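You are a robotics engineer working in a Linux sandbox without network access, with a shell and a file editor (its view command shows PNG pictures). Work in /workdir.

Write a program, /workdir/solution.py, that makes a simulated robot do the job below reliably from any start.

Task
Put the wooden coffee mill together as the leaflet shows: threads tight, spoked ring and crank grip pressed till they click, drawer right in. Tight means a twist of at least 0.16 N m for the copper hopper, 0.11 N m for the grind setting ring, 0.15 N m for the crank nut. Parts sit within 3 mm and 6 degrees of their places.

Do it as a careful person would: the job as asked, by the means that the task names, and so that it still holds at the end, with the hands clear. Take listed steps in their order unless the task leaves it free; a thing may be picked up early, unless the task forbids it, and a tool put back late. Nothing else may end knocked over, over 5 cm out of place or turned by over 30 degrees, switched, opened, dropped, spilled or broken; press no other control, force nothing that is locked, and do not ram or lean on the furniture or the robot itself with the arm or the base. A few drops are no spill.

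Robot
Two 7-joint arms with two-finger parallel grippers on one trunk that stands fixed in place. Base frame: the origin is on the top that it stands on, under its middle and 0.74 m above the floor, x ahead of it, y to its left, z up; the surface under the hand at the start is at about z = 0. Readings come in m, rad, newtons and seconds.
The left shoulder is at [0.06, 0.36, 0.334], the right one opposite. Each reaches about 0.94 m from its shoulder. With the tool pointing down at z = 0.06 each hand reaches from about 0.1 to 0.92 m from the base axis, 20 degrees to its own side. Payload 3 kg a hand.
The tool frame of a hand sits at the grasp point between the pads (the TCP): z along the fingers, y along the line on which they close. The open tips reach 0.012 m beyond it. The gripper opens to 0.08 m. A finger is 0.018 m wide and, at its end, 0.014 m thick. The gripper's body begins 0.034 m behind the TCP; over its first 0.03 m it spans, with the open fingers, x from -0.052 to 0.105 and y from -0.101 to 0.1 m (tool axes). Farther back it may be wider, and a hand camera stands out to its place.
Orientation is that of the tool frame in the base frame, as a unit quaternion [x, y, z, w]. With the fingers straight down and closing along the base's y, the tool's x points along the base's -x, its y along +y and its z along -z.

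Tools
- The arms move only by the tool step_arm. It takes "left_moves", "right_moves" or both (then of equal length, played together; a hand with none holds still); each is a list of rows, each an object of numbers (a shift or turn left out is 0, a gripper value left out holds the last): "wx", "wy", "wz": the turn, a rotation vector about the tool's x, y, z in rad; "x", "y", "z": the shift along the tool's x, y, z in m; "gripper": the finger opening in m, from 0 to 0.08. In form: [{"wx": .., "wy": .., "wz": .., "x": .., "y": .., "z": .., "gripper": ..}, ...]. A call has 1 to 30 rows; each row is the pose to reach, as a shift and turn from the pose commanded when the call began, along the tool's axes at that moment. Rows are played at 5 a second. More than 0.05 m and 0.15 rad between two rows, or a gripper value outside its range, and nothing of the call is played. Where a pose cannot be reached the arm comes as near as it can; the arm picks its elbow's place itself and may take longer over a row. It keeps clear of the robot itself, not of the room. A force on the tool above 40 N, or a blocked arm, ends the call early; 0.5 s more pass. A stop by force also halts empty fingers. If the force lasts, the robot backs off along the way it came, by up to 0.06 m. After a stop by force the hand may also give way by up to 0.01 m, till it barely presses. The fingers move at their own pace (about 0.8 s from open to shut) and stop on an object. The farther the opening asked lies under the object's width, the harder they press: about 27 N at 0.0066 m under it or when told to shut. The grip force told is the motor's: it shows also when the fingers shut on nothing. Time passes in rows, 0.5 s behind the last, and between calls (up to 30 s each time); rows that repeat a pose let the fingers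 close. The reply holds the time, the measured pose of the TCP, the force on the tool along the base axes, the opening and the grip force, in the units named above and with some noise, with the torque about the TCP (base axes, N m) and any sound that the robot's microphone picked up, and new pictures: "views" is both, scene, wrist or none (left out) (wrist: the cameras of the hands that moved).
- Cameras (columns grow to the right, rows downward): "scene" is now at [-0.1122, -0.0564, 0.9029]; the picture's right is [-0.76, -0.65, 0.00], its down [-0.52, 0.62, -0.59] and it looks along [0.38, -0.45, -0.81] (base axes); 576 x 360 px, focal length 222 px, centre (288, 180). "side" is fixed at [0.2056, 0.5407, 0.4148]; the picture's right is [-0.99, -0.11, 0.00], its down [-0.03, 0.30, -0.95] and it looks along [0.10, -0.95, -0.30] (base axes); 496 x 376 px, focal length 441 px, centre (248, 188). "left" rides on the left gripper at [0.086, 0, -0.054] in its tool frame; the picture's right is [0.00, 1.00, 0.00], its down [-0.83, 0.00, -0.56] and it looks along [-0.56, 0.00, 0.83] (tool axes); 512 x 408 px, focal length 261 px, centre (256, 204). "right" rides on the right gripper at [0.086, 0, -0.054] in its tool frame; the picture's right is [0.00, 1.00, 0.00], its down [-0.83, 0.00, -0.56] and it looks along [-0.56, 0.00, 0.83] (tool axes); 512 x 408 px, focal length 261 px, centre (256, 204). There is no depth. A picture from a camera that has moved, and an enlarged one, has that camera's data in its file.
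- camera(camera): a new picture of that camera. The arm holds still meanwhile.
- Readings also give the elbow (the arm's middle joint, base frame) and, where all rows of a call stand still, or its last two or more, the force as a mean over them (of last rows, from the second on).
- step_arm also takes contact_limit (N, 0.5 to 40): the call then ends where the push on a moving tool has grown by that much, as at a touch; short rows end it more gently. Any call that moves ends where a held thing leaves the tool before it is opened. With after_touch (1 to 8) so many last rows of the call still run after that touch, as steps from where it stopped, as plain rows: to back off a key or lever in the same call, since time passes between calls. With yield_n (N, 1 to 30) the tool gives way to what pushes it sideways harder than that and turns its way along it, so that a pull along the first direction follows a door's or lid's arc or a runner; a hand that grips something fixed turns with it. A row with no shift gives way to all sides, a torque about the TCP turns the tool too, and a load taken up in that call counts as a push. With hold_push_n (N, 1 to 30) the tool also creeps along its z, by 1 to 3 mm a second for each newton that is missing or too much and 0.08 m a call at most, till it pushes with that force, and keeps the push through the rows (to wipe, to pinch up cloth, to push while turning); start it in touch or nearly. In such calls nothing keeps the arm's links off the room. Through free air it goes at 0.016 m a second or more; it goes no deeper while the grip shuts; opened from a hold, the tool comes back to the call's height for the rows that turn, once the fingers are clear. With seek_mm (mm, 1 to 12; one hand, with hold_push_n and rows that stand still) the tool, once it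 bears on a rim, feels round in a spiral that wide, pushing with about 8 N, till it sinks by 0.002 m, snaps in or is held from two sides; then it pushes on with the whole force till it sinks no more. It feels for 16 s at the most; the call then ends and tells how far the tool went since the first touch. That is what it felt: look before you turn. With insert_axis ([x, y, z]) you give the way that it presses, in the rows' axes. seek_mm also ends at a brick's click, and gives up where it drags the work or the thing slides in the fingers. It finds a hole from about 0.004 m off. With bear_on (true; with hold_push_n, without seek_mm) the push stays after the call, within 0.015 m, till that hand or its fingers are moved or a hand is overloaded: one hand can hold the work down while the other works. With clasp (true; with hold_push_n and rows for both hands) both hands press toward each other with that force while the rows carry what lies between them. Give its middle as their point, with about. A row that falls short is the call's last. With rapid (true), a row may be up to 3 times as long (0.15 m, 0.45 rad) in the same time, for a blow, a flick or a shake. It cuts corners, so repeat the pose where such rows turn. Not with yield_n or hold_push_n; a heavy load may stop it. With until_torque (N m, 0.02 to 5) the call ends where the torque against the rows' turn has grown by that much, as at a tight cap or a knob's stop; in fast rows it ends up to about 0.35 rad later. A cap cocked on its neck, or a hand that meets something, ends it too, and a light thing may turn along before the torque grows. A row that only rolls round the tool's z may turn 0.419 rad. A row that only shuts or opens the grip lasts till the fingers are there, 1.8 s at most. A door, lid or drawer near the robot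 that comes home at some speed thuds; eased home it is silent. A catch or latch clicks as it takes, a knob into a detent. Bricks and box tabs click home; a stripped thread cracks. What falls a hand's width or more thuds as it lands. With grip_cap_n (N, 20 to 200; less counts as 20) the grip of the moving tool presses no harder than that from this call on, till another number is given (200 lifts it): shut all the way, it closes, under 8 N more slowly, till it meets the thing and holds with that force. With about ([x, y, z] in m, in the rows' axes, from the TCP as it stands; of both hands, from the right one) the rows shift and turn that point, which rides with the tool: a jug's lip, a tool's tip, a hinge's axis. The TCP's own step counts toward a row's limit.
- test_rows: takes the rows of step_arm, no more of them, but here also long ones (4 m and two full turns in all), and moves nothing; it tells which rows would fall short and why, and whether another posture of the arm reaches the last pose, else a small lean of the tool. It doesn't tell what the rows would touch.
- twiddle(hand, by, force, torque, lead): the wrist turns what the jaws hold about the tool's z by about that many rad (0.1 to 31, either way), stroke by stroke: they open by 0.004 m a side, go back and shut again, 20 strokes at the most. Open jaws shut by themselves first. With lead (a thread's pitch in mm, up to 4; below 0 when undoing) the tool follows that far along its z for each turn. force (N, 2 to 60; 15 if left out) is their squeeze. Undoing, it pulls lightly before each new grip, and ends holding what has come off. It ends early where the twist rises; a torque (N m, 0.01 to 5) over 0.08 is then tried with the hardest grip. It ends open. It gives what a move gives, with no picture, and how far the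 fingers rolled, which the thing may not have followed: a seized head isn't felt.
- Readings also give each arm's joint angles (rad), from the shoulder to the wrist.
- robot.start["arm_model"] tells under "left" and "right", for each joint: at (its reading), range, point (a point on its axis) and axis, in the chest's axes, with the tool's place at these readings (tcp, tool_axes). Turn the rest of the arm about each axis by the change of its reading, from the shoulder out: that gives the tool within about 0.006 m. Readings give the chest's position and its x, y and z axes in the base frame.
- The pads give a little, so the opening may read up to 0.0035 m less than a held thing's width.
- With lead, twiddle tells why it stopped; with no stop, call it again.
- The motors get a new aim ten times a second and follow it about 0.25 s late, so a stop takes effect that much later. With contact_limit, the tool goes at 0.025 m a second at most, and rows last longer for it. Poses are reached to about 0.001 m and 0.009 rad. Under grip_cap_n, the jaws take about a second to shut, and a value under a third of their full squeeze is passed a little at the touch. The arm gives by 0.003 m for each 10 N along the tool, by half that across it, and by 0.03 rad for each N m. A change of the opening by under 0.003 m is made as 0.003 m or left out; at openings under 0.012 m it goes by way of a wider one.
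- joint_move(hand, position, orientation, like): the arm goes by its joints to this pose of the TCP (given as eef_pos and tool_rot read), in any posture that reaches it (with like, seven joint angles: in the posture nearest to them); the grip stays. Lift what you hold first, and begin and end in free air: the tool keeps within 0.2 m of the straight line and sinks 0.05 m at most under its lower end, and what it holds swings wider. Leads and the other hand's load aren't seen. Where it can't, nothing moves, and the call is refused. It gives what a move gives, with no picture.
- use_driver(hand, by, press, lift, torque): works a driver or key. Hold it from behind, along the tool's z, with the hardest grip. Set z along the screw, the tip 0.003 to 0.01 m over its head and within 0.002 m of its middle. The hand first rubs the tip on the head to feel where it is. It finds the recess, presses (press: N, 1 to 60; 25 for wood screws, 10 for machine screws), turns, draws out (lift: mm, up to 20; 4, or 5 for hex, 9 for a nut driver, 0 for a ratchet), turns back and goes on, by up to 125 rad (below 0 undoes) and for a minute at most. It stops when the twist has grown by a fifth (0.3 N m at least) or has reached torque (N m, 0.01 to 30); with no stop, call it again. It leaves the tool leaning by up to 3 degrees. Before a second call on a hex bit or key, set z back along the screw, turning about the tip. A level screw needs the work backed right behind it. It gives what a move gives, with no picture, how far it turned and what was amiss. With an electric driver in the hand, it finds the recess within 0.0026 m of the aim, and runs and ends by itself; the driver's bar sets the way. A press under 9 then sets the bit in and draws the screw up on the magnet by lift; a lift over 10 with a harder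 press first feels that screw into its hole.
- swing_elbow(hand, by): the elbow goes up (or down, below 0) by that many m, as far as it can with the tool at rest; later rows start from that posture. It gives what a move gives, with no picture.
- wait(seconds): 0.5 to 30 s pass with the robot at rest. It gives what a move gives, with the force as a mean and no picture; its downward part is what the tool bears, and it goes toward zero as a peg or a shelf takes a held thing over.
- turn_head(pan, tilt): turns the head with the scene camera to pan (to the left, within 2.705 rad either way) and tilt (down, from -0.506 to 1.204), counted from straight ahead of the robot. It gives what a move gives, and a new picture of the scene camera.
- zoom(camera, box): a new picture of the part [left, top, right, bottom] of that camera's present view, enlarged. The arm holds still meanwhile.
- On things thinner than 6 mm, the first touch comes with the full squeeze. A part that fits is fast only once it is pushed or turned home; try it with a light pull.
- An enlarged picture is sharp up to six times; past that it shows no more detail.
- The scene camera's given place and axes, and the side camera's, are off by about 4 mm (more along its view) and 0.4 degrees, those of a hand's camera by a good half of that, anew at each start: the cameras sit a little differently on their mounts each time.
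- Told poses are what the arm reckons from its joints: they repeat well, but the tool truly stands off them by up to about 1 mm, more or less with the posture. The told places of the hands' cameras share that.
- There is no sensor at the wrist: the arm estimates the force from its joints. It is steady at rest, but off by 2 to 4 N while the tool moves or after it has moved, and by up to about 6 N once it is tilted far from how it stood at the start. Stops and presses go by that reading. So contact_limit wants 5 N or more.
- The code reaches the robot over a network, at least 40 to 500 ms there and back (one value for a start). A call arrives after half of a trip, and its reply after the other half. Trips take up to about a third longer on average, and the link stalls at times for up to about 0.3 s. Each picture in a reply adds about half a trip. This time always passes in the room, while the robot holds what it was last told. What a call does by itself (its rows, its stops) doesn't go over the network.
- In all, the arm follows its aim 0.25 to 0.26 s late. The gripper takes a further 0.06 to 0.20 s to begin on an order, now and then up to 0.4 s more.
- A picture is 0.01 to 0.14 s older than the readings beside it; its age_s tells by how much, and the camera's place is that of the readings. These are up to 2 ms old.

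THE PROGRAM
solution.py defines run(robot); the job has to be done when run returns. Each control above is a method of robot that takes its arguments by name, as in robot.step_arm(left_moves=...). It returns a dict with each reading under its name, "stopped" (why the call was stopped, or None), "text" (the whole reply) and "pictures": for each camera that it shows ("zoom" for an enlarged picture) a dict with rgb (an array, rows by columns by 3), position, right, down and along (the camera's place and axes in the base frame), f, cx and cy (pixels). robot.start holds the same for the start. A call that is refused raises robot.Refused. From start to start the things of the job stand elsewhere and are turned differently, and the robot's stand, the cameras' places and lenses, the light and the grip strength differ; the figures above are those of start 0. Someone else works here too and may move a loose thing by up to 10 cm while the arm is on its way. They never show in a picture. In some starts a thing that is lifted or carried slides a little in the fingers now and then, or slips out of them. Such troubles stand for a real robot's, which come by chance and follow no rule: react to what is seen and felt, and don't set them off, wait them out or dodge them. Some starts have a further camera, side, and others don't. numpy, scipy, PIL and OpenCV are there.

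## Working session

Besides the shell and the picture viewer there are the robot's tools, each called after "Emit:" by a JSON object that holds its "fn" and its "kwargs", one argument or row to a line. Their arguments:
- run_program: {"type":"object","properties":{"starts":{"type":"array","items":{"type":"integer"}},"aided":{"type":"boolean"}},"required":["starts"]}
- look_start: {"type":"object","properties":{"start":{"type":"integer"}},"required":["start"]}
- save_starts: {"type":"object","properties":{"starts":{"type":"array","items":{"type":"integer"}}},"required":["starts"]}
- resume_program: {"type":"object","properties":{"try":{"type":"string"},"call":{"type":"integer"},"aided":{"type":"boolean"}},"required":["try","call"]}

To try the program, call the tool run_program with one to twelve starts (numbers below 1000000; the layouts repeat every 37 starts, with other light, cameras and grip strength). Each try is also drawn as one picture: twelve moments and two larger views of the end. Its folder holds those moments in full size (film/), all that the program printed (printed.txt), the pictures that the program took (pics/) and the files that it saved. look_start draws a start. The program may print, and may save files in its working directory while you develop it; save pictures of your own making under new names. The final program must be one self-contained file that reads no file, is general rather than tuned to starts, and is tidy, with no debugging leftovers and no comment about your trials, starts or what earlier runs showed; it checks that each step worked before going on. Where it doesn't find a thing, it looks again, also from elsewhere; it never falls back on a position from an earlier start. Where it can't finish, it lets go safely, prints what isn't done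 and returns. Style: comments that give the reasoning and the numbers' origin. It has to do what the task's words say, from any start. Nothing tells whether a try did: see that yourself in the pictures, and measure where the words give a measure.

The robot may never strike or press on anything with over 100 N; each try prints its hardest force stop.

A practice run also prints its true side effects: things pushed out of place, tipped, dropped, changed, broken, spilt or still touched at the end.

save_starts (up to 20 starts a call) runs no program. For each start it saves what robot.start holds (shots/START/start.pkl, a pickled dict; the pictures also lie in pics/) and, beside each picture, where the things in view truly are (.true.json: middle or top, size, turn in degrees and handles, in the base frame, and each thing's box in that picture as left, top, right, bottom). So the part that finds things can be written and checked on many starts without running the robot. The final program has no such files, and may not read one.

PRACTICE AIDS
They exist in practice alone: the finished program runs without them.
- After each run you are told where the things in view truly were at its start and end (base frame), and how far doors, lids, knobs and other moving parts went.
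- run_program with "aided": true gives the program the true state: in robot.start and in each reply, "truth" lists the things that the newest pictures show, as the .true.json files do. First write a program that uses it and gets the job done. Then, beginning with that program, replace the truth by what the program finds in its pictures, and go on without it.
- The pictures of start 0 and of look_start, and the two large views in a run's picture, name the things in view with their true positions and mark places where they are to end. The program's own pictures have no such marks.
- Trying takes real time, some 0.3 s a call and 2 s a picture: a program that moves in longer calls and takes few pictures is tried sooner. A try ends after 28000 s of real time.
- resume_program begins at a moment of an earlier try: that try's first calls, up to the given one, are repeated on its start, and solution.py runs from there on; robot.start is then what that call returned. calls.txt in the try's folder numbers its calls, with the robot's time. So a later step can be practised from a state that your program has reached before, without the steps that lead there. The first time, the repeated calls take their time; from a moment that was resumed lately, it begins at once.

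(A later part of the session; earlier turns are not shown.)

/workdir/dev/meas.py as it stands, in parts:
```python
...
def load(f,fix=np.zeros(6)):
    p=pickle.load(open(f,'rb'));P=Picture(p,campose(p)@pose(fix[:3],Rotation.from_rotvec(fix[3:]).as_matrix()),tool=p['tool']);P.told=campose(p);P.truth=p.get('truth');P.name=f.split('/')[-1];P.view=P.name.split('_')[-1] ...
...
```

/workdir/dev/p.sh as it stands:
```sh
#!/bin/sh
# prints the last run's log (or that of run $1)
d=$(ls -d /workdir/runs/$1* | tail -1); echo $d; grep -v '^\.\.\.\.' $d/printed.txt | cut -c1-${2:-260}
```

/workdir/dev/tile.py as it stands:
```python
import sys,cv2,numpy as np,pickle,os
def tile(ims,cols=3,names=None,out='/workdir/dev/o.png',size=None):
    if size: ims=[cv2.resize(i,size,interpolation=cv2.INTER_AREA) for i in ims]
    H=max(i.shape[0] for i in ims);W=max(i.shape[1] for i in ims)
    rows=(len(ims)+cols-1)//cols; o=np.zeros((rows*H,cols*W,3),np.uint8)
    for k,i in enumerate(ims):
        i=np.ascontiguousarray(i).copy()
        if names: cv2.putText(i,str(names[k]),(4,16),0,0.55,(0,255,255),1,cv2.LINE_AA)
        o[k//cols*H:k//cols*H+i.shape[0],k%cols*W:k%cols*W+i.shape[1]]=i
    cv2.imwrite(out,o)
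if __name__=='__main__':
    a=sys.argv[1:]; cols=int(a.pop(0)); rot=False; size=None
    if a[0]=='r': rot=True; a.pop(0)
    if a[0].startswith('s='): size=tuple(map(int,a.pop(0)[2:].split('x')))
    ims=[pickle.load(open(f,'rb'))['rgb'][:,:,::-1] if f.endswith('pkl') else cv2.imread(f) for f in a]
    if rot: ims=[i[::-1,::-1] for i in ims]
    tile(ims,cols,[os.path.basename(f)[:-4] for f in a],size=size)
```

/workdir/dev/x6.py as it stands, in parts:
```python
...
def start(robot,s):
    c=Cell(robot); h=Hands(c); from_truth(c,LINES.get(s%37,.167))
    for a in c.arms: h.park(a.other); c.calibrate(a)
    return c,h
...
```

Emit:
{"fn": "run_program", "kwargs": {
  "starts": [3,25],
  "aided": true
}}

```text
start 3: the program ran to its end; ended at 772 s after 262 calls; force stops 0; side effects: none; picture: runs/028_start3/film.png
truly, at the start (base frame, m): wooden coffee mill middle [0.423, -0.133, 0.04], turned -91.0 degrees; grounds drawer middle [0.288, -0.41, 0.022], turned 168.0 degrees; ring burr middle [0.102, -0.19, 0.01], turned -41.0 degrees; burr shaft middle [0.431, -0.3, 0.066], turned -89.0 degrees; bronze bush middle [0.262, -0.236, 0.012], turned -160.0 degrees; crank spacer middle [0.317, -0.221, 0.004], turned -138.0 degrees; mill crank middle [0.252, 0.01, 0.012], turned 62.0 degrees; copper hopper middle [0.218, -0.117, 0.028], turned 55.0 degrees; spoked bearing ring middle [0.418, 0.107, 0.01], turned -141.0 degrees; grind setting ring middle [0.299, -0.097, 0.01], turned -91.0 degrees; crank nut middle [0.395, -0.01, 0.009], turned 109.0 degrees; crank grip middle [0.326, 0.115, 0.014], turned -128.0 degrees; shaft holder middle [0.432, -0.335, 0.014], turned -89.0 degrees; leaflet middle [0.614, -0.078, 0.133], turned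 -89.0 degrees; mesh filter middle [0.44, 0.25, 0.032], turned -90.0 degrees; teal dripper middle [0.31, 0.239, 0.033], turned -90.0 degrees
truly, at the end (base frame, m): wooden coffee mill middle [0.423, -0.133, 0.04], turned -92.0 degrees; grounds drawer middle [0.288, -0.41, 0.022], turned 168.0 degrees; ring burr middle [0.102, -0.19, 0.01], turned -41.0 degrees; burr shaft middle [0.423, -0.133, 0.121], turned -81.0 degrees; bronze bush middle [0.423, -0.133, 0.137], turned -90.0 degrees; crank spacer middle [0.423, -0.133, 0.157], turned 172.0 degrees; mill crank middle [0.429, -0.17, 0.169], turned -81.0 degrees; copper hopper middle [0.423, -0.133, 0.098], turned 168.0 degrees; spoked bearing ring middle [0.423, -0.133, 0.13], turned -70.0 degrees; grind setting ring middle [0.423, -0.133, 0.142], turned -89.0 degrees; crank nut middle [0.423, -0.134, 0.184], turned -147.0 degrees; crank grip middle [0.326, 0.115, 0.014], turned -128.0 degrees; teal dripper middle [0.31, 0.239, 0.033], turned -90.0 degrees; mesh filter middle [0.44, 0.25, 0.032], turned -90.0 degrees; iron stand base middle [0.36, 0.415, 0.019], turned -90.0 degrees; brass bridge middle [0.242, 0.415, 0.018], turned -90.0 degrees
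] push10 [('ring', -70.0, 0, [0.12, 0.14]), ('shaft', -65.0, 1, [0.058, 0.183]), ('crank', -65.0, 7, [0.152, 0.186]), ('nut', -105.0, 1, [0.175, 0.194]), ('grip', -128.0, 84, [-0.008, 0.036])]
[247] step_arm r {'hold_push_n': 20} [ 424.2 -132.6  186. ] F [-3.2, 0.0, 16.7] T [-0.14, 0.2, 0.29] w 23.5 | 
[249] push20 [('ring', -70.0, 0, [0.12, 0.14]), ('shaft', -66.0, 0, [0.058, 0.183]), ('crank', -66.0, 7, [0.152, 0.186]), ('nut', -122.0, 0, [0.175, 0.194]), ('grip', -128.0, 84, [-0.008, 0.036])]
[250] step_arm r {'hold_push_n': 30} [ 424.4 -132.1  183.2] F [-7.4, -4.1, 28.7] T [-0.21, -0.09, 0.37] w 23.5 | 
[252] push30 [('ring', -70.0, 0, [0.12, 0.14]), ('shaft', -73.0, 0, [0.058, 0.183]), ('crank', -82.0, 3, [0.161, 0.188]), ('nut', -139.0, 0, [0.175, 0.194]), ('grip', -128.0, 84, [-0.008, 0.036])]
[253] opened [ 424.2 -132.1  183.2] yaw -138.8 F [-2.5, -0.7, -1.2] T [-0.05, -0.12, 0.21] w 36.5
[256] up [('ring', -70.0, 0, [0.12, 0.14]), ('shaft', -81.0, 1, [0.058, 0.183]), ('crank', -81.0, 8, [0.151, 0.186]), ('nut', -147.0, 1, [0.175, 0.194]), ('grip', -128.0, 84, [-0.008, 0.036])]
[257]   fit038 crank at [ 421.31 -134.14  159.89] yaw -78.0 tilt 0.0 share 0.63
[259]   fit039 crank grip at [339.01 101.75  11.61] yaw 133.4 tilt 84.0 share 0.94
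[259] plan crank grip None uses [('r', 0.4), ('l', 0.7), ('l', 1.0)] 3.1s
[259]   move crank grip None [0.34 0.1 ] -> None 0.0s
Traceback (most recent call last):
  File "solution.py", line 1829, in run
    a=j.lower_on(th,.184,3*MM); show(a,'grip on'); state(c,a,'gripon')
  File "solution.py", line 1592, in lower_on
    way = self.fetch(thing, options, work)
  File "solution.py", line 1461, in fetch
    raise Trouble(f"no hand can take the {thing} to its place")
<run_path>.Trouble: no hand can take the crank grip to its place
............................................................................................................................................................................................................................................................................................................................................................................................................................................................................................................................................................................................................................................................................................................................

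start 25: the program ran to its end; ended at 644 s after 284 calls; force stops 0; side effects: mill crank is still touched; picture: runs/028_start25/film.png
truly, at the start (base frame, m): wooden coffee mill middle [0.401, -0.1, 0.04], turned -81.0 degrees; grounds drawer middle [0.272, -0.43, 0.022], turned -115.0 degrees; ring burr middle [0.238, -0.315, 0.01], turned -62.0 degrees; burr shaft middle [0.426, -0.28, 0.066], turned -93.0 degrees; bronze bush middle [0.5, -0.348, 0.012], turned 38.0 degrees; crank spacer middle [0.104, 0.087, 0.004], turned 101.0 degrees; mill crank middle [0.265, -0.134, 0.012], turned -147.0 degrees; copper hopper middle [0.136, -0.175, 0.028], turned -111.0 degrees; spoked bearing ring middle [0.341, 0.1, 0.01], turned -60.0 degrees; grind setting ring middle [0.275, 0.011, 0.01], turned -68.0 degrees; crank nut middle [0.105, -0.088, 0.009], turned -110.0 degrees; crank grip middle [0.118, -0.016, 0.014], turned -30.0 degrees; leaflet middle [0.598, -0.048, 0.133], turned -92.0 degrees; shaft holder middle [0.424, -0.315, 0.014], turned -93.0 degrees; mesh filter middle [0.44, 0.25, 0.032], turned -90.0 degrees; leaflet middle [0.624, 0.435, 0.133], turned -90.0 degrees
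truly, at the end (base frame, m): wooden coffee mill middle [0.401, -0.097, 0.04], turned -83.0 degrees; grounds drawer middle [0.272, -0.43, 0.022], turned -115.0 degrees; ring burr middle [0.238, -0.315, 0.01], turned -62.0 degrees; burr shaft middle [0.401, -0.097, 0.121], turned -98.0 degrees; bronze bush middle [0.401, -0.097, 0.137], turned -48.0 degrees; crank spacer middle [0.401, -0.097, 0.157], turned 23.0 degrees; mill crank middle [0.404, -0.134, 0.182], turned -83.0 degrees; copper hopper middle [0.401, -0.097, 0.098], turned 42.0 degrees; spoked bearing ring middle [0.401, -0.097, 0.13], turned -167.0 degrees; grind setting ring middle [0.401, -0.097, 0.142], turned -85.0 degrees; crank nut middle [0.105, -0.088, 0.009], turned -110.0 degrees; crank grip middle [0.118, -0.016, 0.014], turned -30.0 degrees; leaflet middle [0.598, -0.048, 0.133], turned -92.0 degrees; shaft holder middle [0.424, -0.315, 0.014], turned -93.0 degrees; teal dripper middle [0.31, 0.239, 0.033], turned -90.0 degrees; mesh filter middle [0.44, 0.25, 0.032], turned -90.0 degrees
topped in row 5 (right hand): touch
[269] step_arm r {'contact_limit': 7.0} [399.2 -98.3 187.1] F [2.1, -0.9, 0.2] T [-0.02, -0.28, -0.08] w 17.6 | stopped in row 4 (right hand): touch
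   height 171.70665493805163 seen 170.67707398212352
[271] step_arm r {'contact_limit': 7.0} [400.3 -99.8 187.1] F [-0.2, 0.7, -0.1] T [-0.07, -0.17, -0.13] w 17.6 | stopped in row 5 (right hand): touch
[272] step_arm r {'contact_limit': 7.0} [ 400.6 -100.3  187.1] F [-0.3, 0.9, -0.4] T [0.04, -0.15, -0.02] w 17.6 | stopped in row 4 (right hand): touch
   height 171.70921449444342 seen 170.6793958269953
[274] step_arm r {'contact_limit': 7.0} [400.8 -98.1 187.4] F [0.0, 1.3, 0.8] T [0.0, -0.02, 0.0] w 17.6 | stopped in row 4 (right hand): touch
[275] step_arm r {'contact_limit': 7.0} [401.  -98.2 187.4] F [-0.5, 1.3, 0.3] T [-0.04, -0.09, 0.03] w 17.6 | stopped in row 4 (right hand): touch
   height 172.0043465714023 seen 170.97357847465213
[277] step_arm r {'contact_limit': 7.0} [ 399.7 -100.4  187.2] F [0.3, 1.3, 0.1] T [-0.01, -0.08, 0.04] w 17.6 | stopped in row 5 (right hand): touch
[278] step_arm r {'contact_limit': 7.0} [ 399.7 -100.5  187.2] F [0.6, 1.1, 0.8] T [0.03, -0.14, 0.0] w 17.6 | stopped in row 4 (right hand): touch
   height 171.80690732661964 seen 170.77590177279907
[278] TROUBLE the crank does not go down to its place
[280]   truth crank ([0.404, -0.134, 0.182], -83.0, 0, [0.17, 0.194])
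Traceback (most recent call last):
  File "solution.py", line 1804, in run
    try: j.fit(c.things[m]); break
         ~~~~~^^^^^^^^^^^^^
  File "solution.py", line 1681, in fit
    arm = self.lower_on(thing, 0.183, 0)
  File "solution.py", line 1614, in lower_on
    raise Trouble(f"the {thing} does not go down to its place")
<run_path>.Trouble: the crank does not go down to its place
............................................................................................................................................................................................................................................................................................................................................................................................................................................................................................................................................................................................................................................................................................................................
```

```bash
cd /workdir; dev/p.sh 028_start3 330 | sed -n '/=====/,$p' | head -40; dev/p.sh 028_start3 | grep height; dev/p.sh 028_start25 | grep -E 'height|rests|TROUBLE' | head -20; dev/p.sh 028_start25 | grep -E 'shaft|crank' | head -20
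```

```text
[214] =====
[214] plan crank nut right cost 2.1+0.7 w24 pitch 0 in way [] uses [('r', 0.7)] 0.3s
[217]   fit035 crank nut at [395.75  -9.62   0.1 ] yaw 109.0 tilt 0.0 share 0.86
[224]   fit036 crank nut at [ 424.88 -133.59  196.78] yaw -92.5 tilt 0.4 share 0.83
[224]   in hand moved [ 0.17 -0.11 -0.6 ] [ 0.02 -0.29  0.  ] origin [-0.04 -0.12 15.6 ]
[225]   fit037 mill at [ 423.95 -132.86   -1.04] yaw -92.1 tilt 0.0 share 0.82
[227] step_arm r {'contact_limit': 7.0} [ 423.7 -132.9  192. ] F [-1.8, -0.7, -0.5] T [-0.13, 0.02, 0.32] w 23.2 | stopped in row 10 (right hand): touch
   height 175.69960347433747 seen 177.3455845254514
[228] on [ 423.8 -132.9  191.9] yaw -91.9 F [-3.0, -1.5, 4.2] T [-0.15, 0.07, 0.32] w 23.2
[230] on [('ring', -70.0, 0, [0.12, 0.14]), ('shaft', -93.0, 0, [0.058, 0.183]), ('crank', -93.0, 7, [0.153, 0.186]), ('nut', -92.0, 0, [0.176, 0.195]), ('grip', -128.0, 84, [-0.008, 0.036])]
[231] twiddle r {'by': 9.4, 'force': 15, 'torque': 0.25, 'lead': 0.9} [ 423.5 -132.5  191.6] F [-1.2, 0.6, -1.4] T [-0.2, 0.07, 0.22] w 37.5 | fingers rolled: 9.407 / strokes: 5
[231]  [ 423.5 -132.5  191.6] yaw -91.1 F [-1.2, 0.6, -1.4] T [-0.2, 0.07, 0.22] w 37.5
[233] tw [('ring', -70.0, 0, [0.12, 0.14]), ('shaft', -78.0, 0, [0.058, 0.183]), ('crank', -78.0, 7, [0.152, 0.186]), ('nut', 89.0, 0, [0.176, 0.194]), ('grip', -128.0, 84, [-0.008, 0.036])]
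[234] twiddle r {'by': 9.4, 'force': 15, 'torque': 0.25, 'lead': 0.9} [ 423.3 -132.3  190.9] F [-3.6, -1.7, -0.7] T [0.07, -0.24, 0.32] w 37.5 | fingers rolled: 9.407 / strokes: 5
[234]  [ 423.3 -132.3  190.9] yaw -89.7 F [-3.6, -1.7, -0.7] T [0.07, -0.24, 0.32] w 37.5
[236] tw [('ring', -70.0, 0, [0.12, 0.14]), ('shaft', 159.0, 0, [0.058, 0.183]), ('crank', 159.0, 7, [0.152, 0.186]), ('nut', -90.0, 0, [0.175, 0.194]), ('grip', -128.0, 84, [-0.008, 0.036])]
[237] twiddle r {'by': 9.4, 'force': 15, 'torque': 0.25, 'lead': 0.9} [ 422.8 -132.5  190.6] F [-3.8, -1.6, -1.5] T [0.0, -0.39, 0.13] w 37.5 | fingers rolled: 9.407 / strokes: 5
[237]  [ 422.8 -132.5  190.6] yaw -88.7 F [-3.8, -1.6, -1.5] T [0.0, -0.39, 0.13] w 37.5
[239] tw [('ring', -70.0, 0, [0.12, 0.14]), ('shaft', 22.0, 0, [0.058, 0.183]), ('crank', 22.0, 7, [0.152, 0.186]), ('nut', 92.0, 0, [0.175, 0.194]), ('grip', -128.0, 84, [-0.008, 0.036])]
[240] twiddle r {'by': 9.4, 'force': 15, 'torque': 0.25, 'lead': 0.9} [ 422.4 -133.   190.4] F [-3.0, -0.1, -2.8] T [-0.14, -0.19, 0.18] w 37.5 | fingers rolled: 9.407 / strokes: 5
[240]  [ 422.4 -133.   190.4] yaw -87.6 F [-3.0, -0.1, -2.8] T [-0.14, -0.19, 0.18] w 37.5
[242] tw [('ring', -70.0, 0, [0.12, 0.14]), ('shaft', -64.0, 1, [0.058, 0.183]), ('crank', -64.0, 7, [0.152, 0.186]), ('nut', -87.0, 1, [0.175, 0.194]), ('grip', -128.0, 84, [-0.008, 0.036])]
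[243] closed [ 422.5 -132.9  190.4] yaw -87.6 F [-2.6, 0.4, -2.5] T [-0.17, -0.18, 0.18] w 23.2
[244] step_arm r {'hold_push_n': 10} [ 422.7 -132.9  190.2] F [-3.5, -2.6, 9.7] T [0.07, -0.22, 0.3] w 23.2 | 
[246] push10 [('ring', -70.0, 0, [0.12, 0.14]), ('shaft', -65.0, 1, [0.058, 0.183]), ('crank', -65.0, 7, [0.152, 0.186]), ('nut', -105.0, 1, [0.175, 0.194]), ('grip', -128.0, 84, [-0.008, 0.036])]
[247] step_arm r {'hold_push_n': 20} [ 424.2 -132.6  186. ] F [-3.2, 0.0, 16.7] T [-0.14, 0.2, 0.29] w 23.5 | 
[249] push20 [('ring', -70.0, 0, [0.12, 0.14]), ('shaft', -66.0, 0, [0.058, 0.183]), ('crank', -66.0, 7, [0.152, 0.186]), ('nut', -122.0, 0, [0.175, 0.194]), ('grip', -128.0, 84, [-0.008, 0.036])]
[250] step_arm r {'hold_push_n': 30} [ 424.4 -132.1  183.2] F [-7.4, -4.1, 28.7] T [-0.21, -0.09, 0.37] w 23.5 | 
[252] push30 [('ring', -70.0, 0, [0.12, 0.14]), ('shaft', -73.0, 0, [0.058, 0.183]), ('crank', -82.0, 3, [0.161, 0.188]), ('nut', -139.0, 0, [0.175, 0.194]), ('grip', -128.0, 84, [-0.008, 0.036])]
[253] opened [ 424.2 -132.1  183.2] yaw -138.8 F [-2.5, -0.7, -1.2] T [-0.05, -0.12, 0.21] w 36.5
[256] up [('ring', -70.0, 0, [0.12, 0.14]), ('shaft', -81.0, 1, [0.058, 0.183]), ('crank', -81.0, 8, [0.151, 0.186]), ('nut', -147.0, 1, [0.175, 0.194]), ('grip', -128.0, 84, [-0.008, 0.036])]
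[257]   fit038 crank at [ 421.31 -134.14  159.89] yaw -78.0 tilt 0.0 share 0.63
[259]   fit039 crank grip at [339.01 101.75  11.61] yaw 133.4 tilt 84.0 share 0.94
[259] plan crank grip None uses [('r', 0.4), ('l', 0.7), ('l', 1.0)] 3.1s
[259]   move crank grip None [0.34 0.1 ] -> None 0.0s
Traceback (most recent call last):
  File "solution.py", line 1829, in run
    a=j.lower_on(th,.184,3*MM); show(a,'grip on'); state(c,a,'gripon')
  File "solution.py", line 1592, in lower_on
    way = self.fetch(thing, options, work)
[45] TROUBLE the fingers did not close on the copper hopper
   height 77.71273571060708 seen 78.2142072529663
   height 77.61028202112321 seen 78.11175356348244
   height 77.41273571060708 seen 77.9142072529663
   height 123.89803510869808 seen 126.53296452887358
   height 125.19892847894957 seen 127.8321461044302
   height 124.79883643557129 seen 127.43231496844024
   height 124.79883643557129 seen 127.43231496844024
   height 121.80102628722882 seen 124.43433624019373
   height 125.29851375933227 seen 125.31172927652395
[188] TROUBLE the grind setting ring slipped out of the fingers
   height 136.79951756874743 seen 138.58568777398483
   height 151.9804695245021 seen 152.081092917104
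   height 171.90399288010337 seen 170.8727631017272
   height 171.70399288010339 seen 170.67276310172718
   height 171.8039928801034 seen 170.7727631017272
   height 171.90399288010337 seen 170.8727631017272
   height 171.60895346063953 seen 170.581991853039
   height 171.61392055538298 seen 170.5881640938177
[22] plan burr shaft right cost 1.5+1.0 w8 pitch 0 in way [] uses [('r', 1.0)] 0.1s
[25]   fit007 burr shaft at [ 425.71 -280.93    4.01] yaw -89.8 tilt 0.0 share 0.82
[31]   fit008 burr shaft at [ 399.67 -101.43   92.01] yaw -81.2 tilt 0.4 share 0.85
[208] plan crank spacer right cost 3.4+1.3 w20 pitch 20 in way [] uses [('r', 1.3), ('l', 1.7), ('l', 1.7)] 1.6s
[215]   fit029 crank spacer at [104.17  87.15  -0.45] yaw 101.0 tilt 0.0 share 0.91
[222]   fit030 crank spacer at [401.22 -96.66 193.84] yaw 17.0 tilt 0.7 share 0.92
[229] plan crank right cost 5.5+1.4 w18 pitch -20 in way [] uses [('l', 1.0), ('r', 0.7), ('r', 1.2)] 0.4s
[234]   fit033 crank at [ 294.04 -113.32    0.62] yaw -146.6 tilt 0.0 share 0.93
[241]   fit034 crank at [399.29 -96.95 197.08] yaw -83.6 tilt 0.3 share 0.93
[278] TROUBLE the crank does not go down to its place
[280]   truth crank ([0.404, -0.134, 0.182], -83.0, 0, [0.17, 0.194])
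<run_path>.Trouble: the crank does not go down to its place
```

```bash
cd /workdir; python3 dev/tile.py 3 runs/028_start3/side_*.jpg; ls runs/028_start3/side_*
```

```text
runs/028_start3/side_229_on.jpg
runs/028_start3/side_232_tw.jpg
runs/028_start3/side_235_tw.jpg
runs/028_start3/side_238_tw.jpg
runs/028_start3/side_241_tw.jpg
runs/028_start3/side_245_push10.jpg
runs/028_start3/side_248_push20.jpg
runs/028_start3/side_251_push30.jpg
runs/028_start3/side_255_up.jpg
```

View /workdir/dev/o.png

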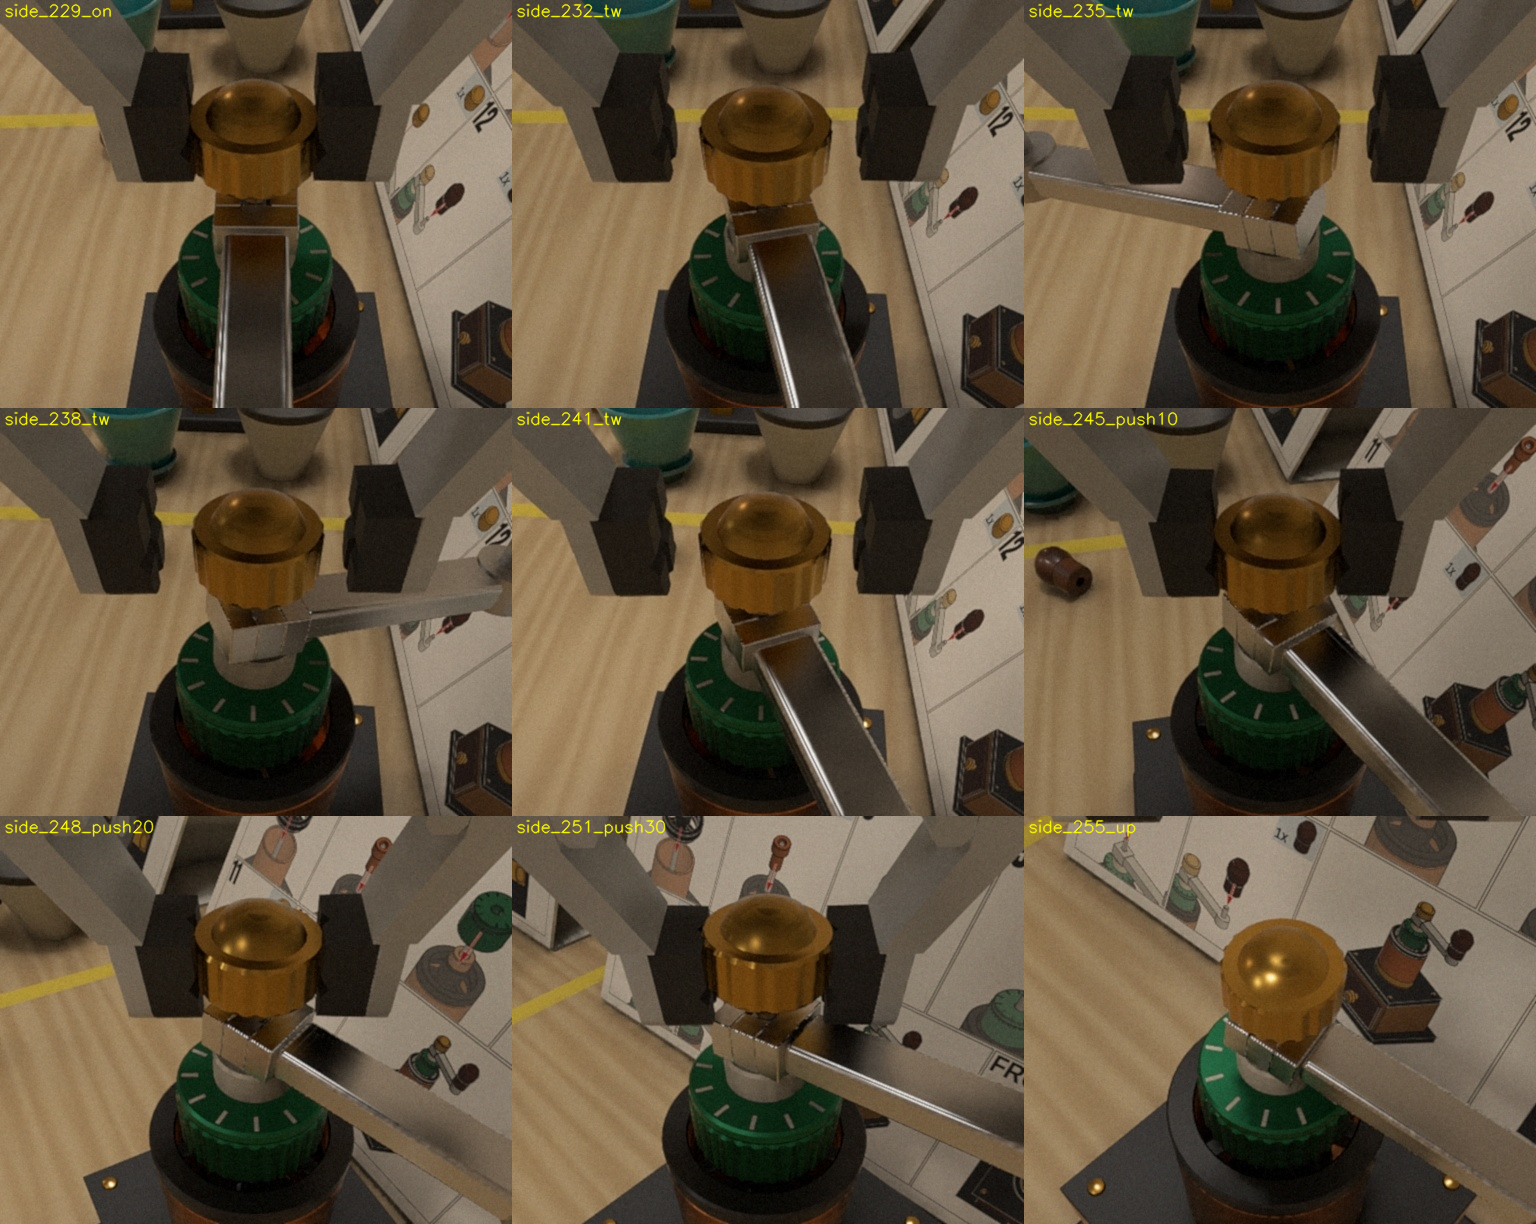

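```bash
cd /workdir; dev/p.sh 028_start25 200 | grep -E -B4 -A4 'slipped|did not close' | cut -c1-200; sed -n '180,190p' runs/028_start25/calls.txt | cut -c1-200; echo; dev/p.sh 024_start24 200 | grep -E -B2 -A2 'TROUBLE' | head -50
```

```text
   height 57.10201102574231 seen 57.815909169038534
[38]   fit010 mill at [ 400.19 -101.25   -0.33] yaw -81.4 tilt 0.0 share 0.85
[38] plan copper hopper right cost 2.6+1.2 w59 pitch 40 in way [] uses [('r', 1.2)] 0.9s
[42]   fit011 copper hopper at [ 135.96 -176.06    0.06] yaw -111.0 tilt 0.0 share 0.89
[45] TROUBLE the fingers did not close on the copper hopper
[47]   truth copper hopper ([0.038, -0.156, 0.028], -113.0, 0, [0.0, 0.055])
[47] plan copper hopper left cost 2.8+1.3 w59 pitch 40 in way [] uses [('r', 1.3), ('l', 1.3)] 1.1s
[54]   fit012 copper hopper at [  38.85 -153.97   -0.04] yaw -113.0 tilt 0.0 share 0.89
[62]   fit013 copper hopper at [399.17 -98.79 191.29] yaw 158.6 tilt 1.1 share 0.76
--
[179]   fit023 mill at [400.34 -97.64   1.33] yaw -83.1 tilt 0.0 share 0.87
[179] plan grind setting ring left cost 2.2+1.5 w40 pitch 0 in way [] uses [('l', 1.5), ('r', 1.8)] 0.4s
[184]   fit024 grind setting ring at [276.01  13.21  -0.05] yaw -68.0 tilt 0.0 share 0.95
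[188] step_arm l {} [276.3  13.8 101.1] F [0.9, -0.8, -2.9] T [0.11, 0.1, -0.09] w 0.0 | stopped in row 6 (left hand): the held thing left the tool; the commanded pose is now the measured one
[188] TROUBLE the grind setting ring slipped out of the fingers
[190]   truth grind setting ring ([0.272, 0.01, 0.01], -60.0, 0, [0.0, 0.02])
[190] plan grind setting ring left cost 1.7+1.4 w40 pitch 0 in way [] uses [('l', 1.4), ('r', 2.2)] 0.5s
[193]   fit025 grind setting ring at [272.83  12.3   -0.06] yaw -60.0 tilt 0.0 share 0.94
[200]   fit026 grind setting ring at [398.79 -96.64 198.76] yaw -82.8 tilt 0.1 share 0.74
180 391.1 s joint_move
181 392.9 s joint_move
182 395.4 s joint_move
183 396.7 s step_arm
184 397.0 s zoom
185 398.4 s step_arm
186 401.1 s step_arm
187 403.0 s step_arm
188 404.9 s step_arm
189 405.1 s camera
190 405.5 s camera
```

```bash
cd /workdir; grep -h -E -B1 -A2 'left the tool|did not close|slipped' runs/02[3-8]*/printed.txt | cut -c1-220 | head -60; dev/p.sh 028_start25 200 | grep -E 'in hand moved' | cut -c1-90;  dev/p.sh 028_start3 200 | grep -E 'in hand moved' | cut -c1-90; ls runs/024*/printed.txt; tail -5 runs/024_start24/printed.txt | cut -c1-200
```

```text
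[309]   fit047 crank nut 1 at [395.95 -10.14   1.08] yaw 109.0 tilt 0.0 share 0.78
[312] TROUBLE the fingers did not close on the crank nut
[314]   truth crank nut ([0.332, -0.011, 0.009], 105.0, 0, [0.0, 0.019])
[314] plan crank nut right cost 2.6+1.3 w24 pitch 0 in way [] uses [('r', 1.3)] 0.1s
--
[353] step_arm r {'contact_limit': 7.0} [324.9 116.7  33.2] F [-2.9, -0.4, -1.4] T [0.04, -0.32, 0.26] w 42.4 | stopped in row 5 (right hand): touch
[355] TROUBLE the fingers did not close on the crank grip
[357]   truth crank grip ([0.322, 0.121, 0.014], -108.0, 83, [-0.004, 0.032])
[357] plan crank grip right cost 1.4+1.0 w29 pitch 0 in way [] uses [('r', 1.0)] 0.2s
--
[42]   fit011 copper hopper at [ 135.96 -176.06    0.06] yaw -111.0 tilt 0.0 share 0.89
[45] TROUBLE the fingers did not close on the copper hopper
[47]   truth copper hopper ([0.038, -0.156, 0.028], -113.0, 0, [0.0, 0.055])
[47] plan copper hopper left cost 2.8+1.3 w59 pitch 40 in way [] uses [('r', 1.3), ('l', 1.3)] 1.1s
--
[184]   fit024 grind setting ring at [276.01  13.21  -0.05] yaw -68.0 tilt 0.0 share 0.95
[188] step_arm l {} [276.3  13.8 101.1] F [0.9, -0.8, -2.9] T [0.11, 0.1, -0.09] w 0.0 | stopped in row 6 (left hand): the held thing left the tool; the commanded pose is now the measured one
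[188] TROUBLE the grind setting ring slipped out of the fingers
[190]   truth grind setting ring ([0.272, 0.01, 0.01], -60.0, 0, [0.0, 0.02])
[190] plan grind setting ring left cost 1.7+1.4 w40 pitch 0 in way [] uses [('l', 1.4), ('r', 2.2)] 0.5s
[31]   in hand moved [-0.04 -0.58 -0.25] [ 0.12  0.43 -0.05] origin [ 0.48 -0.77 95.65]
[62]   in hand moved [-1.72  0.06  2.44] [-0.61  0.35 -0.5 ] origin [-29.99   0.7   39.53]
[133]   in hand moved [ 0.61  0.26 -1.73] [-0.22  0.21 -0.15] origin [-14.41   0.38  20.7 
[171]   in hand moved [-0.42 -0.54 -0.77] [ 0.13  0.32 -0.01] origin [-0.05 -0.61 27.93]
[200]   in hand moved [-0.36  0.16 -1.27] [-0.   -0.01  0.  ] origin [-0.16  0.16 20.03]
[222]   in hand moved [-0.05 -0.64 -0.36] [ 0.17  0.4  -0.01] origin [-3.42 -0.69 15.2 ]
[241]   in hand moved [-0.18 -0.54  0.58] [-0.02  0.23  0.03] origin [ 3.54 -0.53 15.62]
[32]   in hand moved [-0.45 -0.08 -0.68] [0.08 0.22 0.04] origin [-0.32 -0.21 95.42]
[50]   in hand moved [-0.87 -0.03  0.7 ] [0.16 0.7  0.13] origin [-28.69  -0.2   38.01]
[110]   in hand moved [-0.27 -0.11 -0.69] [-0.03  1.24 -0.03] origin [-14.19  -0.1   22.72
[134]   in hand moved [ 1.03 -0.54  1.03] [-0.01  0.82  0.02] origin [ 0.8  -0.53 30.23]
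[155]   in hand moved [-0.32 -0.52  0.08] [0.05 0.08 0.  ] origin [-0.28 -0.53 21.08]
[174]   in hand moved [ 0.87 -0.54  1.03] [ 0.12  0.23 -0.02] origin [-2.13 -0.57 16.42]
[204]   in hand moved [-0.22 -0.06  0.36] [-0.09  0.04 -0.59] origin [-0.05 -0.04 13.96]
[224]   in hand moved [ 0.17 -0.11 -0.6 ] [ 0.02 -0.29  0.  ] origin [-0.04 -0.12 15.6 ]
runs/024_start20/printed.txt
runs/024_start24/printed.txt
runs/024_start3/printed.txt
runs/024_start4/printed.txt
```

```bash
cd /workdir; wc runs/024_start24/printed.txt; ls runs/024_start24 | head -30; grep -l 'left the tool' runs/*/printed.txt runs/*/calls.txt 2>/dev/null; grep -h 'left the tool' runs/*/printed.txt | cut -c1-200; tail -5 runs/024_start24/calls.txt
```

```text
0 0 0 runs/024_start24/printed.txt
calls.txt
film
film.png
fingers.pkl
pics
printed.txt
solution.py
runs/020_start24/printed.txt
runs/021_start24/printed.txt
runs/028_start25/printed.txt
[81] step_arm r {} [ 436.9 -255.8  163.9] F [1.4, -1.1, 0.6] T [0.0, 0.04, -0.02] w 0.0 | stopped in row 5 (right hand): the held thing left the tool; the commanded pose is now the measured one
[60] joint_move l {} [ 295.7 -182.7  113.5] F [0.3, 1.0, -0.3] T [-0.13, 0.16, -0.2] w 0.0 | stopped (left hand): the held thing left the tool; the commanded pose is now the measured one
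[188] step_arm l {} [276.3  13.8 101.1] F [0.9, -0.8, -2.9] T [0.11, 0.1, -0.09] w 0.0 | stopped in row 6 (left hand): the held thing left the tool; the commanded pose is now the measured one
6 6.3 s step_arm
7 6.6 s zoom
8 7.1 s zoom
9 9.3 s step_arm
10 9.7 s zoom
```

```bash
cd /workdir; grep -B4 -A3 'left the tool' runs/020_start24/printed.txt runs/021_start24/printed.txt | cut -c1-230; sed -n '52,62p' runs/021_start24/calls.txt;  sed -n '74,83p' runs/020_start24/calls.txt
```

```text
runs/020_start24/printed.txt-[71] ===== burr shaft
runs/020_start24/printed.txt-[71] plan burr shaft right cost 1.8+1.4 w8 pitch 0 in way [] uses [('r', 1.4)] 0.2s
runs/020_start24/printed.txt-[72] REFUSED joint_move it found no way there; nothing moved
runs/020_start24/printed.txt-[77]   fit015 burr shaft 2 at [ 437.62 -255.45    2.53] yaw -99.7 tilt 0.0 share 0.81
runs/020_start24/printed.txt:[81] step_arm r {} [ 436.9 -255.8  163.9] F [1.4, -1.1, 0.6] T [0.0, 0.04, -0.02] w 0.0 | stopped in row 5 (right hand): the held thing left the tool; the commanded pose is now the measured one
runs/020_start24/printed.txt-[81]      foot [122.3   25.03  68.27] F [ 1.4 -1.1  0.6]
runs/020_start24/printed.txt-[84]   fit016 burr shaft 1 at [ 406.31 -133.25  101.27] yaw -89.1 tilt 0.2 share 0.30
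runs/020_start24/printed.txt-Traceback (most recent call last):
--
runs/021_start24/printed.txt-[52] saved drawer
runs/021_start24/printed.txt-[52] ===== ring burr
runs/021_start24/printed.txt-[52] plan ring burr left cost 2.7+1.5 w42 pitch 0 in way [] uses [('r', 1.2), ('l', 1.5)] 0.9s
runs/021_start24/printed.txt-[55]   fit011 ring burr 1 at [ 186.95 -191.82    0.35] yaw -43.0 tilt 0.0 share 0.96
runs/021_start24/printed.txt:[60] joint_move l {} [ 295.7 -182.7  113.5] F [0.3, 1.0, -0.3] T [-0.13, 0.16, -0.2] w 0.0 | stopped (left hand): the held thing left the tool; the commanded pose is now the measured one
runs/021_start24/printed.txt-[60] TROUBLE the left arm was stopped on its way
runs/021_start24/printed.txt-[62]   truth ring burr ([0.273, -0.193, 0.01], -36.0, 0, [0.0, 0.02])
runs/021_start24/printed.txt-Traceback (most recent call last):
52 121.6 s zoom
53 126.5 s joint_move
54 128.2 s step_arm
55 128.5 s zoom
56 129.8 s step_arm
57 132.7 s step_arm
58 134.6 s step_arm
59 136.7 s step_arm
60 138.6 s joint_move
61 139.0 s camera
62 139.5 s camera
74 162.1 s joint_move
75 164.2 s joint_move
76 165.5 s step_arm
77 165.8 s zoom
78 167.8 s step_arm
79 170.7 s step_arm
80 171.9 s step_arm
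81 173.7 s step_arm
82 175.6 s joint_move
83 177.0 s joint_move
```

```bash
cd /workdir
grep -h 'heard' runs/02[3-8]*/printed.txt | cut -c1-260 | head; grep -h 'twiddle' runs/028_start3/printed.txt | head -2 | cut -c1-420; python3 - <<'E'
import pickle
s=pickle.load(open('/workdir/shots/3/start.pkl','rb')); print(s.keys()); print(s['pictures']['scene'].keys()); print(s['text'][:300])
E
```

```text
[212] step_arm r {'contact_limit': 30} [ 422.5 -131.9  147.8] F [-5.3, -2.8, 19.9] T [-0.2, -0.57, 0.47] w 21.6 | heard: snap
[333] step_arm r {'hold_push_n': 8, 'seek_mm': 3, 'insert_axis': [-0.0129, -0.0038, 0.9999]} [ 425.2 -132.7  191.3] F [-3.6, -2.4, 7.1] T [-0.24, 0.17, 0.21] w 23.2 | the right tool went since the first touch: [-0.0002, 0.0022, -0.0024] / heard: pop
[377] step_arm r {} [ 417.9 -203.   184.9] F [-4.0, -0.5, -2.9] T [-0.03, -0.35, 0.26] w 42.9 | heard: thud
[216] step_arm r {'contact_limit': 30} [ 428.1 -135.   146.9] F [-11.1, -2.9, 21.2] T [-0.19, 0.11, -0.15] w 21.9 | heard: snap
[125] step_arm r {'contact_limit': 30} [402.7 -97.1 148.3] F [-0.6, -2.4, 17.4] T [0.03, -0.24, 0.17] w 21.0 | heard: snap
[155] step_arm l {'contact_limit': 30} [402.3 -96.8 147.2] F [1.7, 0.1, 17.1] T [0.0, -0.27, 0.01] w 21.0 | heard: snap
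[119] step_arm r {'contact_limit': 30} [ 424.8 -133.   147.2] F [-9.0, -3.2, 22.3] T [-0.3, 0.39, 0.14] w 21.9 | heard: snap
[160] twiddle l {'by': 31, 'force': 15, 'torque': 0.2, 'lead': 1.5} [ 423.3 -132.7  153.3] F [0.7, 0.0, -0.3] T [0.23, -0.1, -0.2] w 38.6 | fingers rolled: 18.605 / strokes: 8 / stopped: it has come off its thread and is still held
[231] twiddle r {'by': 9.4, 'force': 15, 'torque': 0.25, 'lead': 0.9} [ 423.5 -132.5  191.6] F [-1.2, 0.6, -1.4] T [-0.2, 0.07, 0.22] w 37.5 | fingers rolled: 9.407 / strokes: 5
dict_keys(['stopped', 'text', 't', 'left_eef_pos', 'left_tool_rot', 'left_wrist_force', 'left_wrist_torque', 'left_width', 'left_finger_force', 'left_joint angles', 'left_elbow', 'right_eef_pos', 'right_tool_rot', 'right_wrist_force', 'right_wrist_torque', 'right_width', 'right_finger_force', 'right_joint angles', 'right_elbow', 'chest position', 'chest axes', 'head pan, tilt', 'pictures', 'arm_model'])
dict_keys(['position', 'right', 'down', 'along', 'f', 'cx', 'cy', 'age_s', 'rgb'])
t: 0.0
left_eef_pos: [0.5295, 0.08, 0.3517]
left_tool_rot: [-0.001, 1.0, 0.0, 0.0]
left_wrist_force: [0.0, 0.0, 0.0]
left_wrist_torque: [0.0, 0.0, 0.0]
left_width: 0.0799
left_finger_force: 0.1
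left_joint angles: [0.403, -0.017, 0.134, 2.039, 0.002, 1.121, 0.538]
left_elbow: [0.1259, 0.3201, 0.6511]
```

```bash
cd /workdir; grep 'twiddle' runs/02[3-8]*/printed.txt | cut -c1-330; dev/p.sh 028_start3 260 | grep -B8 -A6 'come off'
```

```text
runs/023_start3/printed.txt:[262] twiddle l {'by': 31, 'force': 15, 'torque': 0.2, 'lead': 1.5} [ 423.3 -132.6  153.4] F [1.2, 0.1, -1.5] T [0.07, 0.01, -0.16] w 57.2 | fingers rolled: 18.012 / strokes: 8 / stopped: the twist at the wrist rose to the torque asked for
runs/023_start3/printed.txt:[335] twiddle r {'by': 31, 'force': 15, 'torque': 0.25, 'lead': 1.0} [ 425.  -132.7  189.8] F [-2.9, -2.0, -2.3] T [0.07, -0.08, 0.28] w 37.5 | fingers rolled: 18.326 / strokes: 7
runs/025_start3/printed.txt:[254] twiddle l {'by': 31, 'force': 15, 'torque': 0.2, 'lead': 1.5} [ 427.5 -133.7  154. ] F [1.0, 0.3, 0.2] T [0.32, -0.07, 0.03] w 57.8 | fingers rolled: 18.85 / strokes: 7
runs/028_start25/printed.txt:[205] twiddle l {'by': 31, 'force': 15, 'torque': 0.2, 'lead': 1.5} [401.1 -96.9 153.9] F [1.1, 0.1, -1.4] T [-0.08, 0.19, 0.06] w 57.3 | fingers rolled: 18.186 / strokes: 8 / stopped: the twist at the wrist rose to the torque asked for
runs/028_start3/printed.txt:[160] twiddle l {'by': 31, 'force': 15, 'torque': 0.2, 'lead': 1.5} [ 423.3 -132.7  153.3] F [0.7, 0.0, -0.3] T [0.23, -0.1, -0.2] w 38.6 | fingers rolled: 18.605 / strokes: 8 / stopped: it has come off its thread and is still held
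runs/028_start3/printed.txt:[231] twiddle r {'by': 9.4, 'force': 15, 'torque': 0.25, 'lead': 0.9} [ 423.5 -132.5  191.6] F [-1.2, 0.6, -1.4] T [-0.2, 0.07, 0.22] w 37.5 | fingers rolled: 9.407 / strokes: 5
runs/028_start3/printed.txt:[234] twiddle r {'by': 9.4, 'force': 15, 'torque': 0.25, 'lead': 0.9} [ 423.3 -132.3  190.9] F [-3.6, -1.7, -0.7] T [0.07, -0.24, 0.32] w 37.5 | fingers rolled: 9.407 / strokes: 5
runs/028_start3/printed.txt:[237] twiddle r {'by': 9.4, 'force': 15, 'torque': 0.25, 'lead': 0.9} [ 422.8 -132.5  190.6] F [-3.8, -1.6, -1.5] T [0.0, -0.39, 0.13] w 37.5 | fingers rolled: 9.407 / strokes: 5
runs/028_start3/printed.txt:[240] twiddle r {'by': 9.4, 'force': 15, 'torque': 0.25, 'lead': 0.9} [ 422.4 -133.   190.4] F [-3.0, -0.1, -2.8] T [-0.14, -0.19, 0.18] w 37.5 | fingers rolled: 9.407 / strokes: 5
[144]   fit022 mill at [ 422.61 -132.79    0.37] yaw -92.2 tilt 0.0 share 0.85
[144] plan grind setting ring left cost 1.8+1.2 w40 pitch 0 in way [] uses [('l', 1.2), ('r', 2.3)] 0.5s
[148]   fit023 grind setting ring at [298.55 -97.72  -0.21] yaw -91.0 tilt 0.0 share 0.89
[155]   fit024 grind setting ring at [ 422.33 -134.52  195.26] yaw -92.0 tilt 0.0 share 0.85
[155]   in hand moved [-0.32 -0.52  0.08] [0.05 0.08 0.  ] origin [-0.28 -0.53 21.08]
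[156]   fit025 mill at [ 422.32 -132.74    0.17] yaw -92.1 tilt 0.0 share 0.84
[158] step_arm l {'contact_limit': 7.0} [ 423.1 -132.1  157.8] F [1.7, -0.1, 1.1] T [0.09, 0.04, 0.0] w 38.9 | stopped in row 12 (left hand): touch
   height 136.80022669137705 seen 136.55419481566545
[160] twiddle l {'by': 31, 'force': 15, 'torque': 0.2, 'lead': 1.5} [ 423.3 -132.7  153.3] F [0.7, 0.0, -0.3] T [0.23, -0.1, -0.2] w 38.6 | fingers rolled: 18.605 / strokes: 8 / stopped: it has come off its thread and is still held
[163]   fit026 mill at [ 422.18 -132.99    0.78] yaw -92.2 tilt 0.0 share 0.86
[163] plan crank spacer left cost 3.3+2.1 w20 pitch 20 in way [] uses [('r', 1.4), ('l', 1.4), ('l', 2.1)] 1.7s
[167]   fit027 crank spacer at [ 315.7  -221.28   -0.48] yaw -138.0 tilt 0.0 share 0.84
[174]   fit028 crank spacer at [ 420.79 -133.55  195.91] yaw -152.0 tilt 0.4 share 0.82
[174]   in hand moved [ 0.87 -0.54  1.03] [ 0.12  0.23 -0.02] origin [-2.13 -0.57 16.42]
[175]   fit029 mill at [ 421.67 -133.22   -0.42] yaw -92.2 tilt 0.0 share 0.88
```

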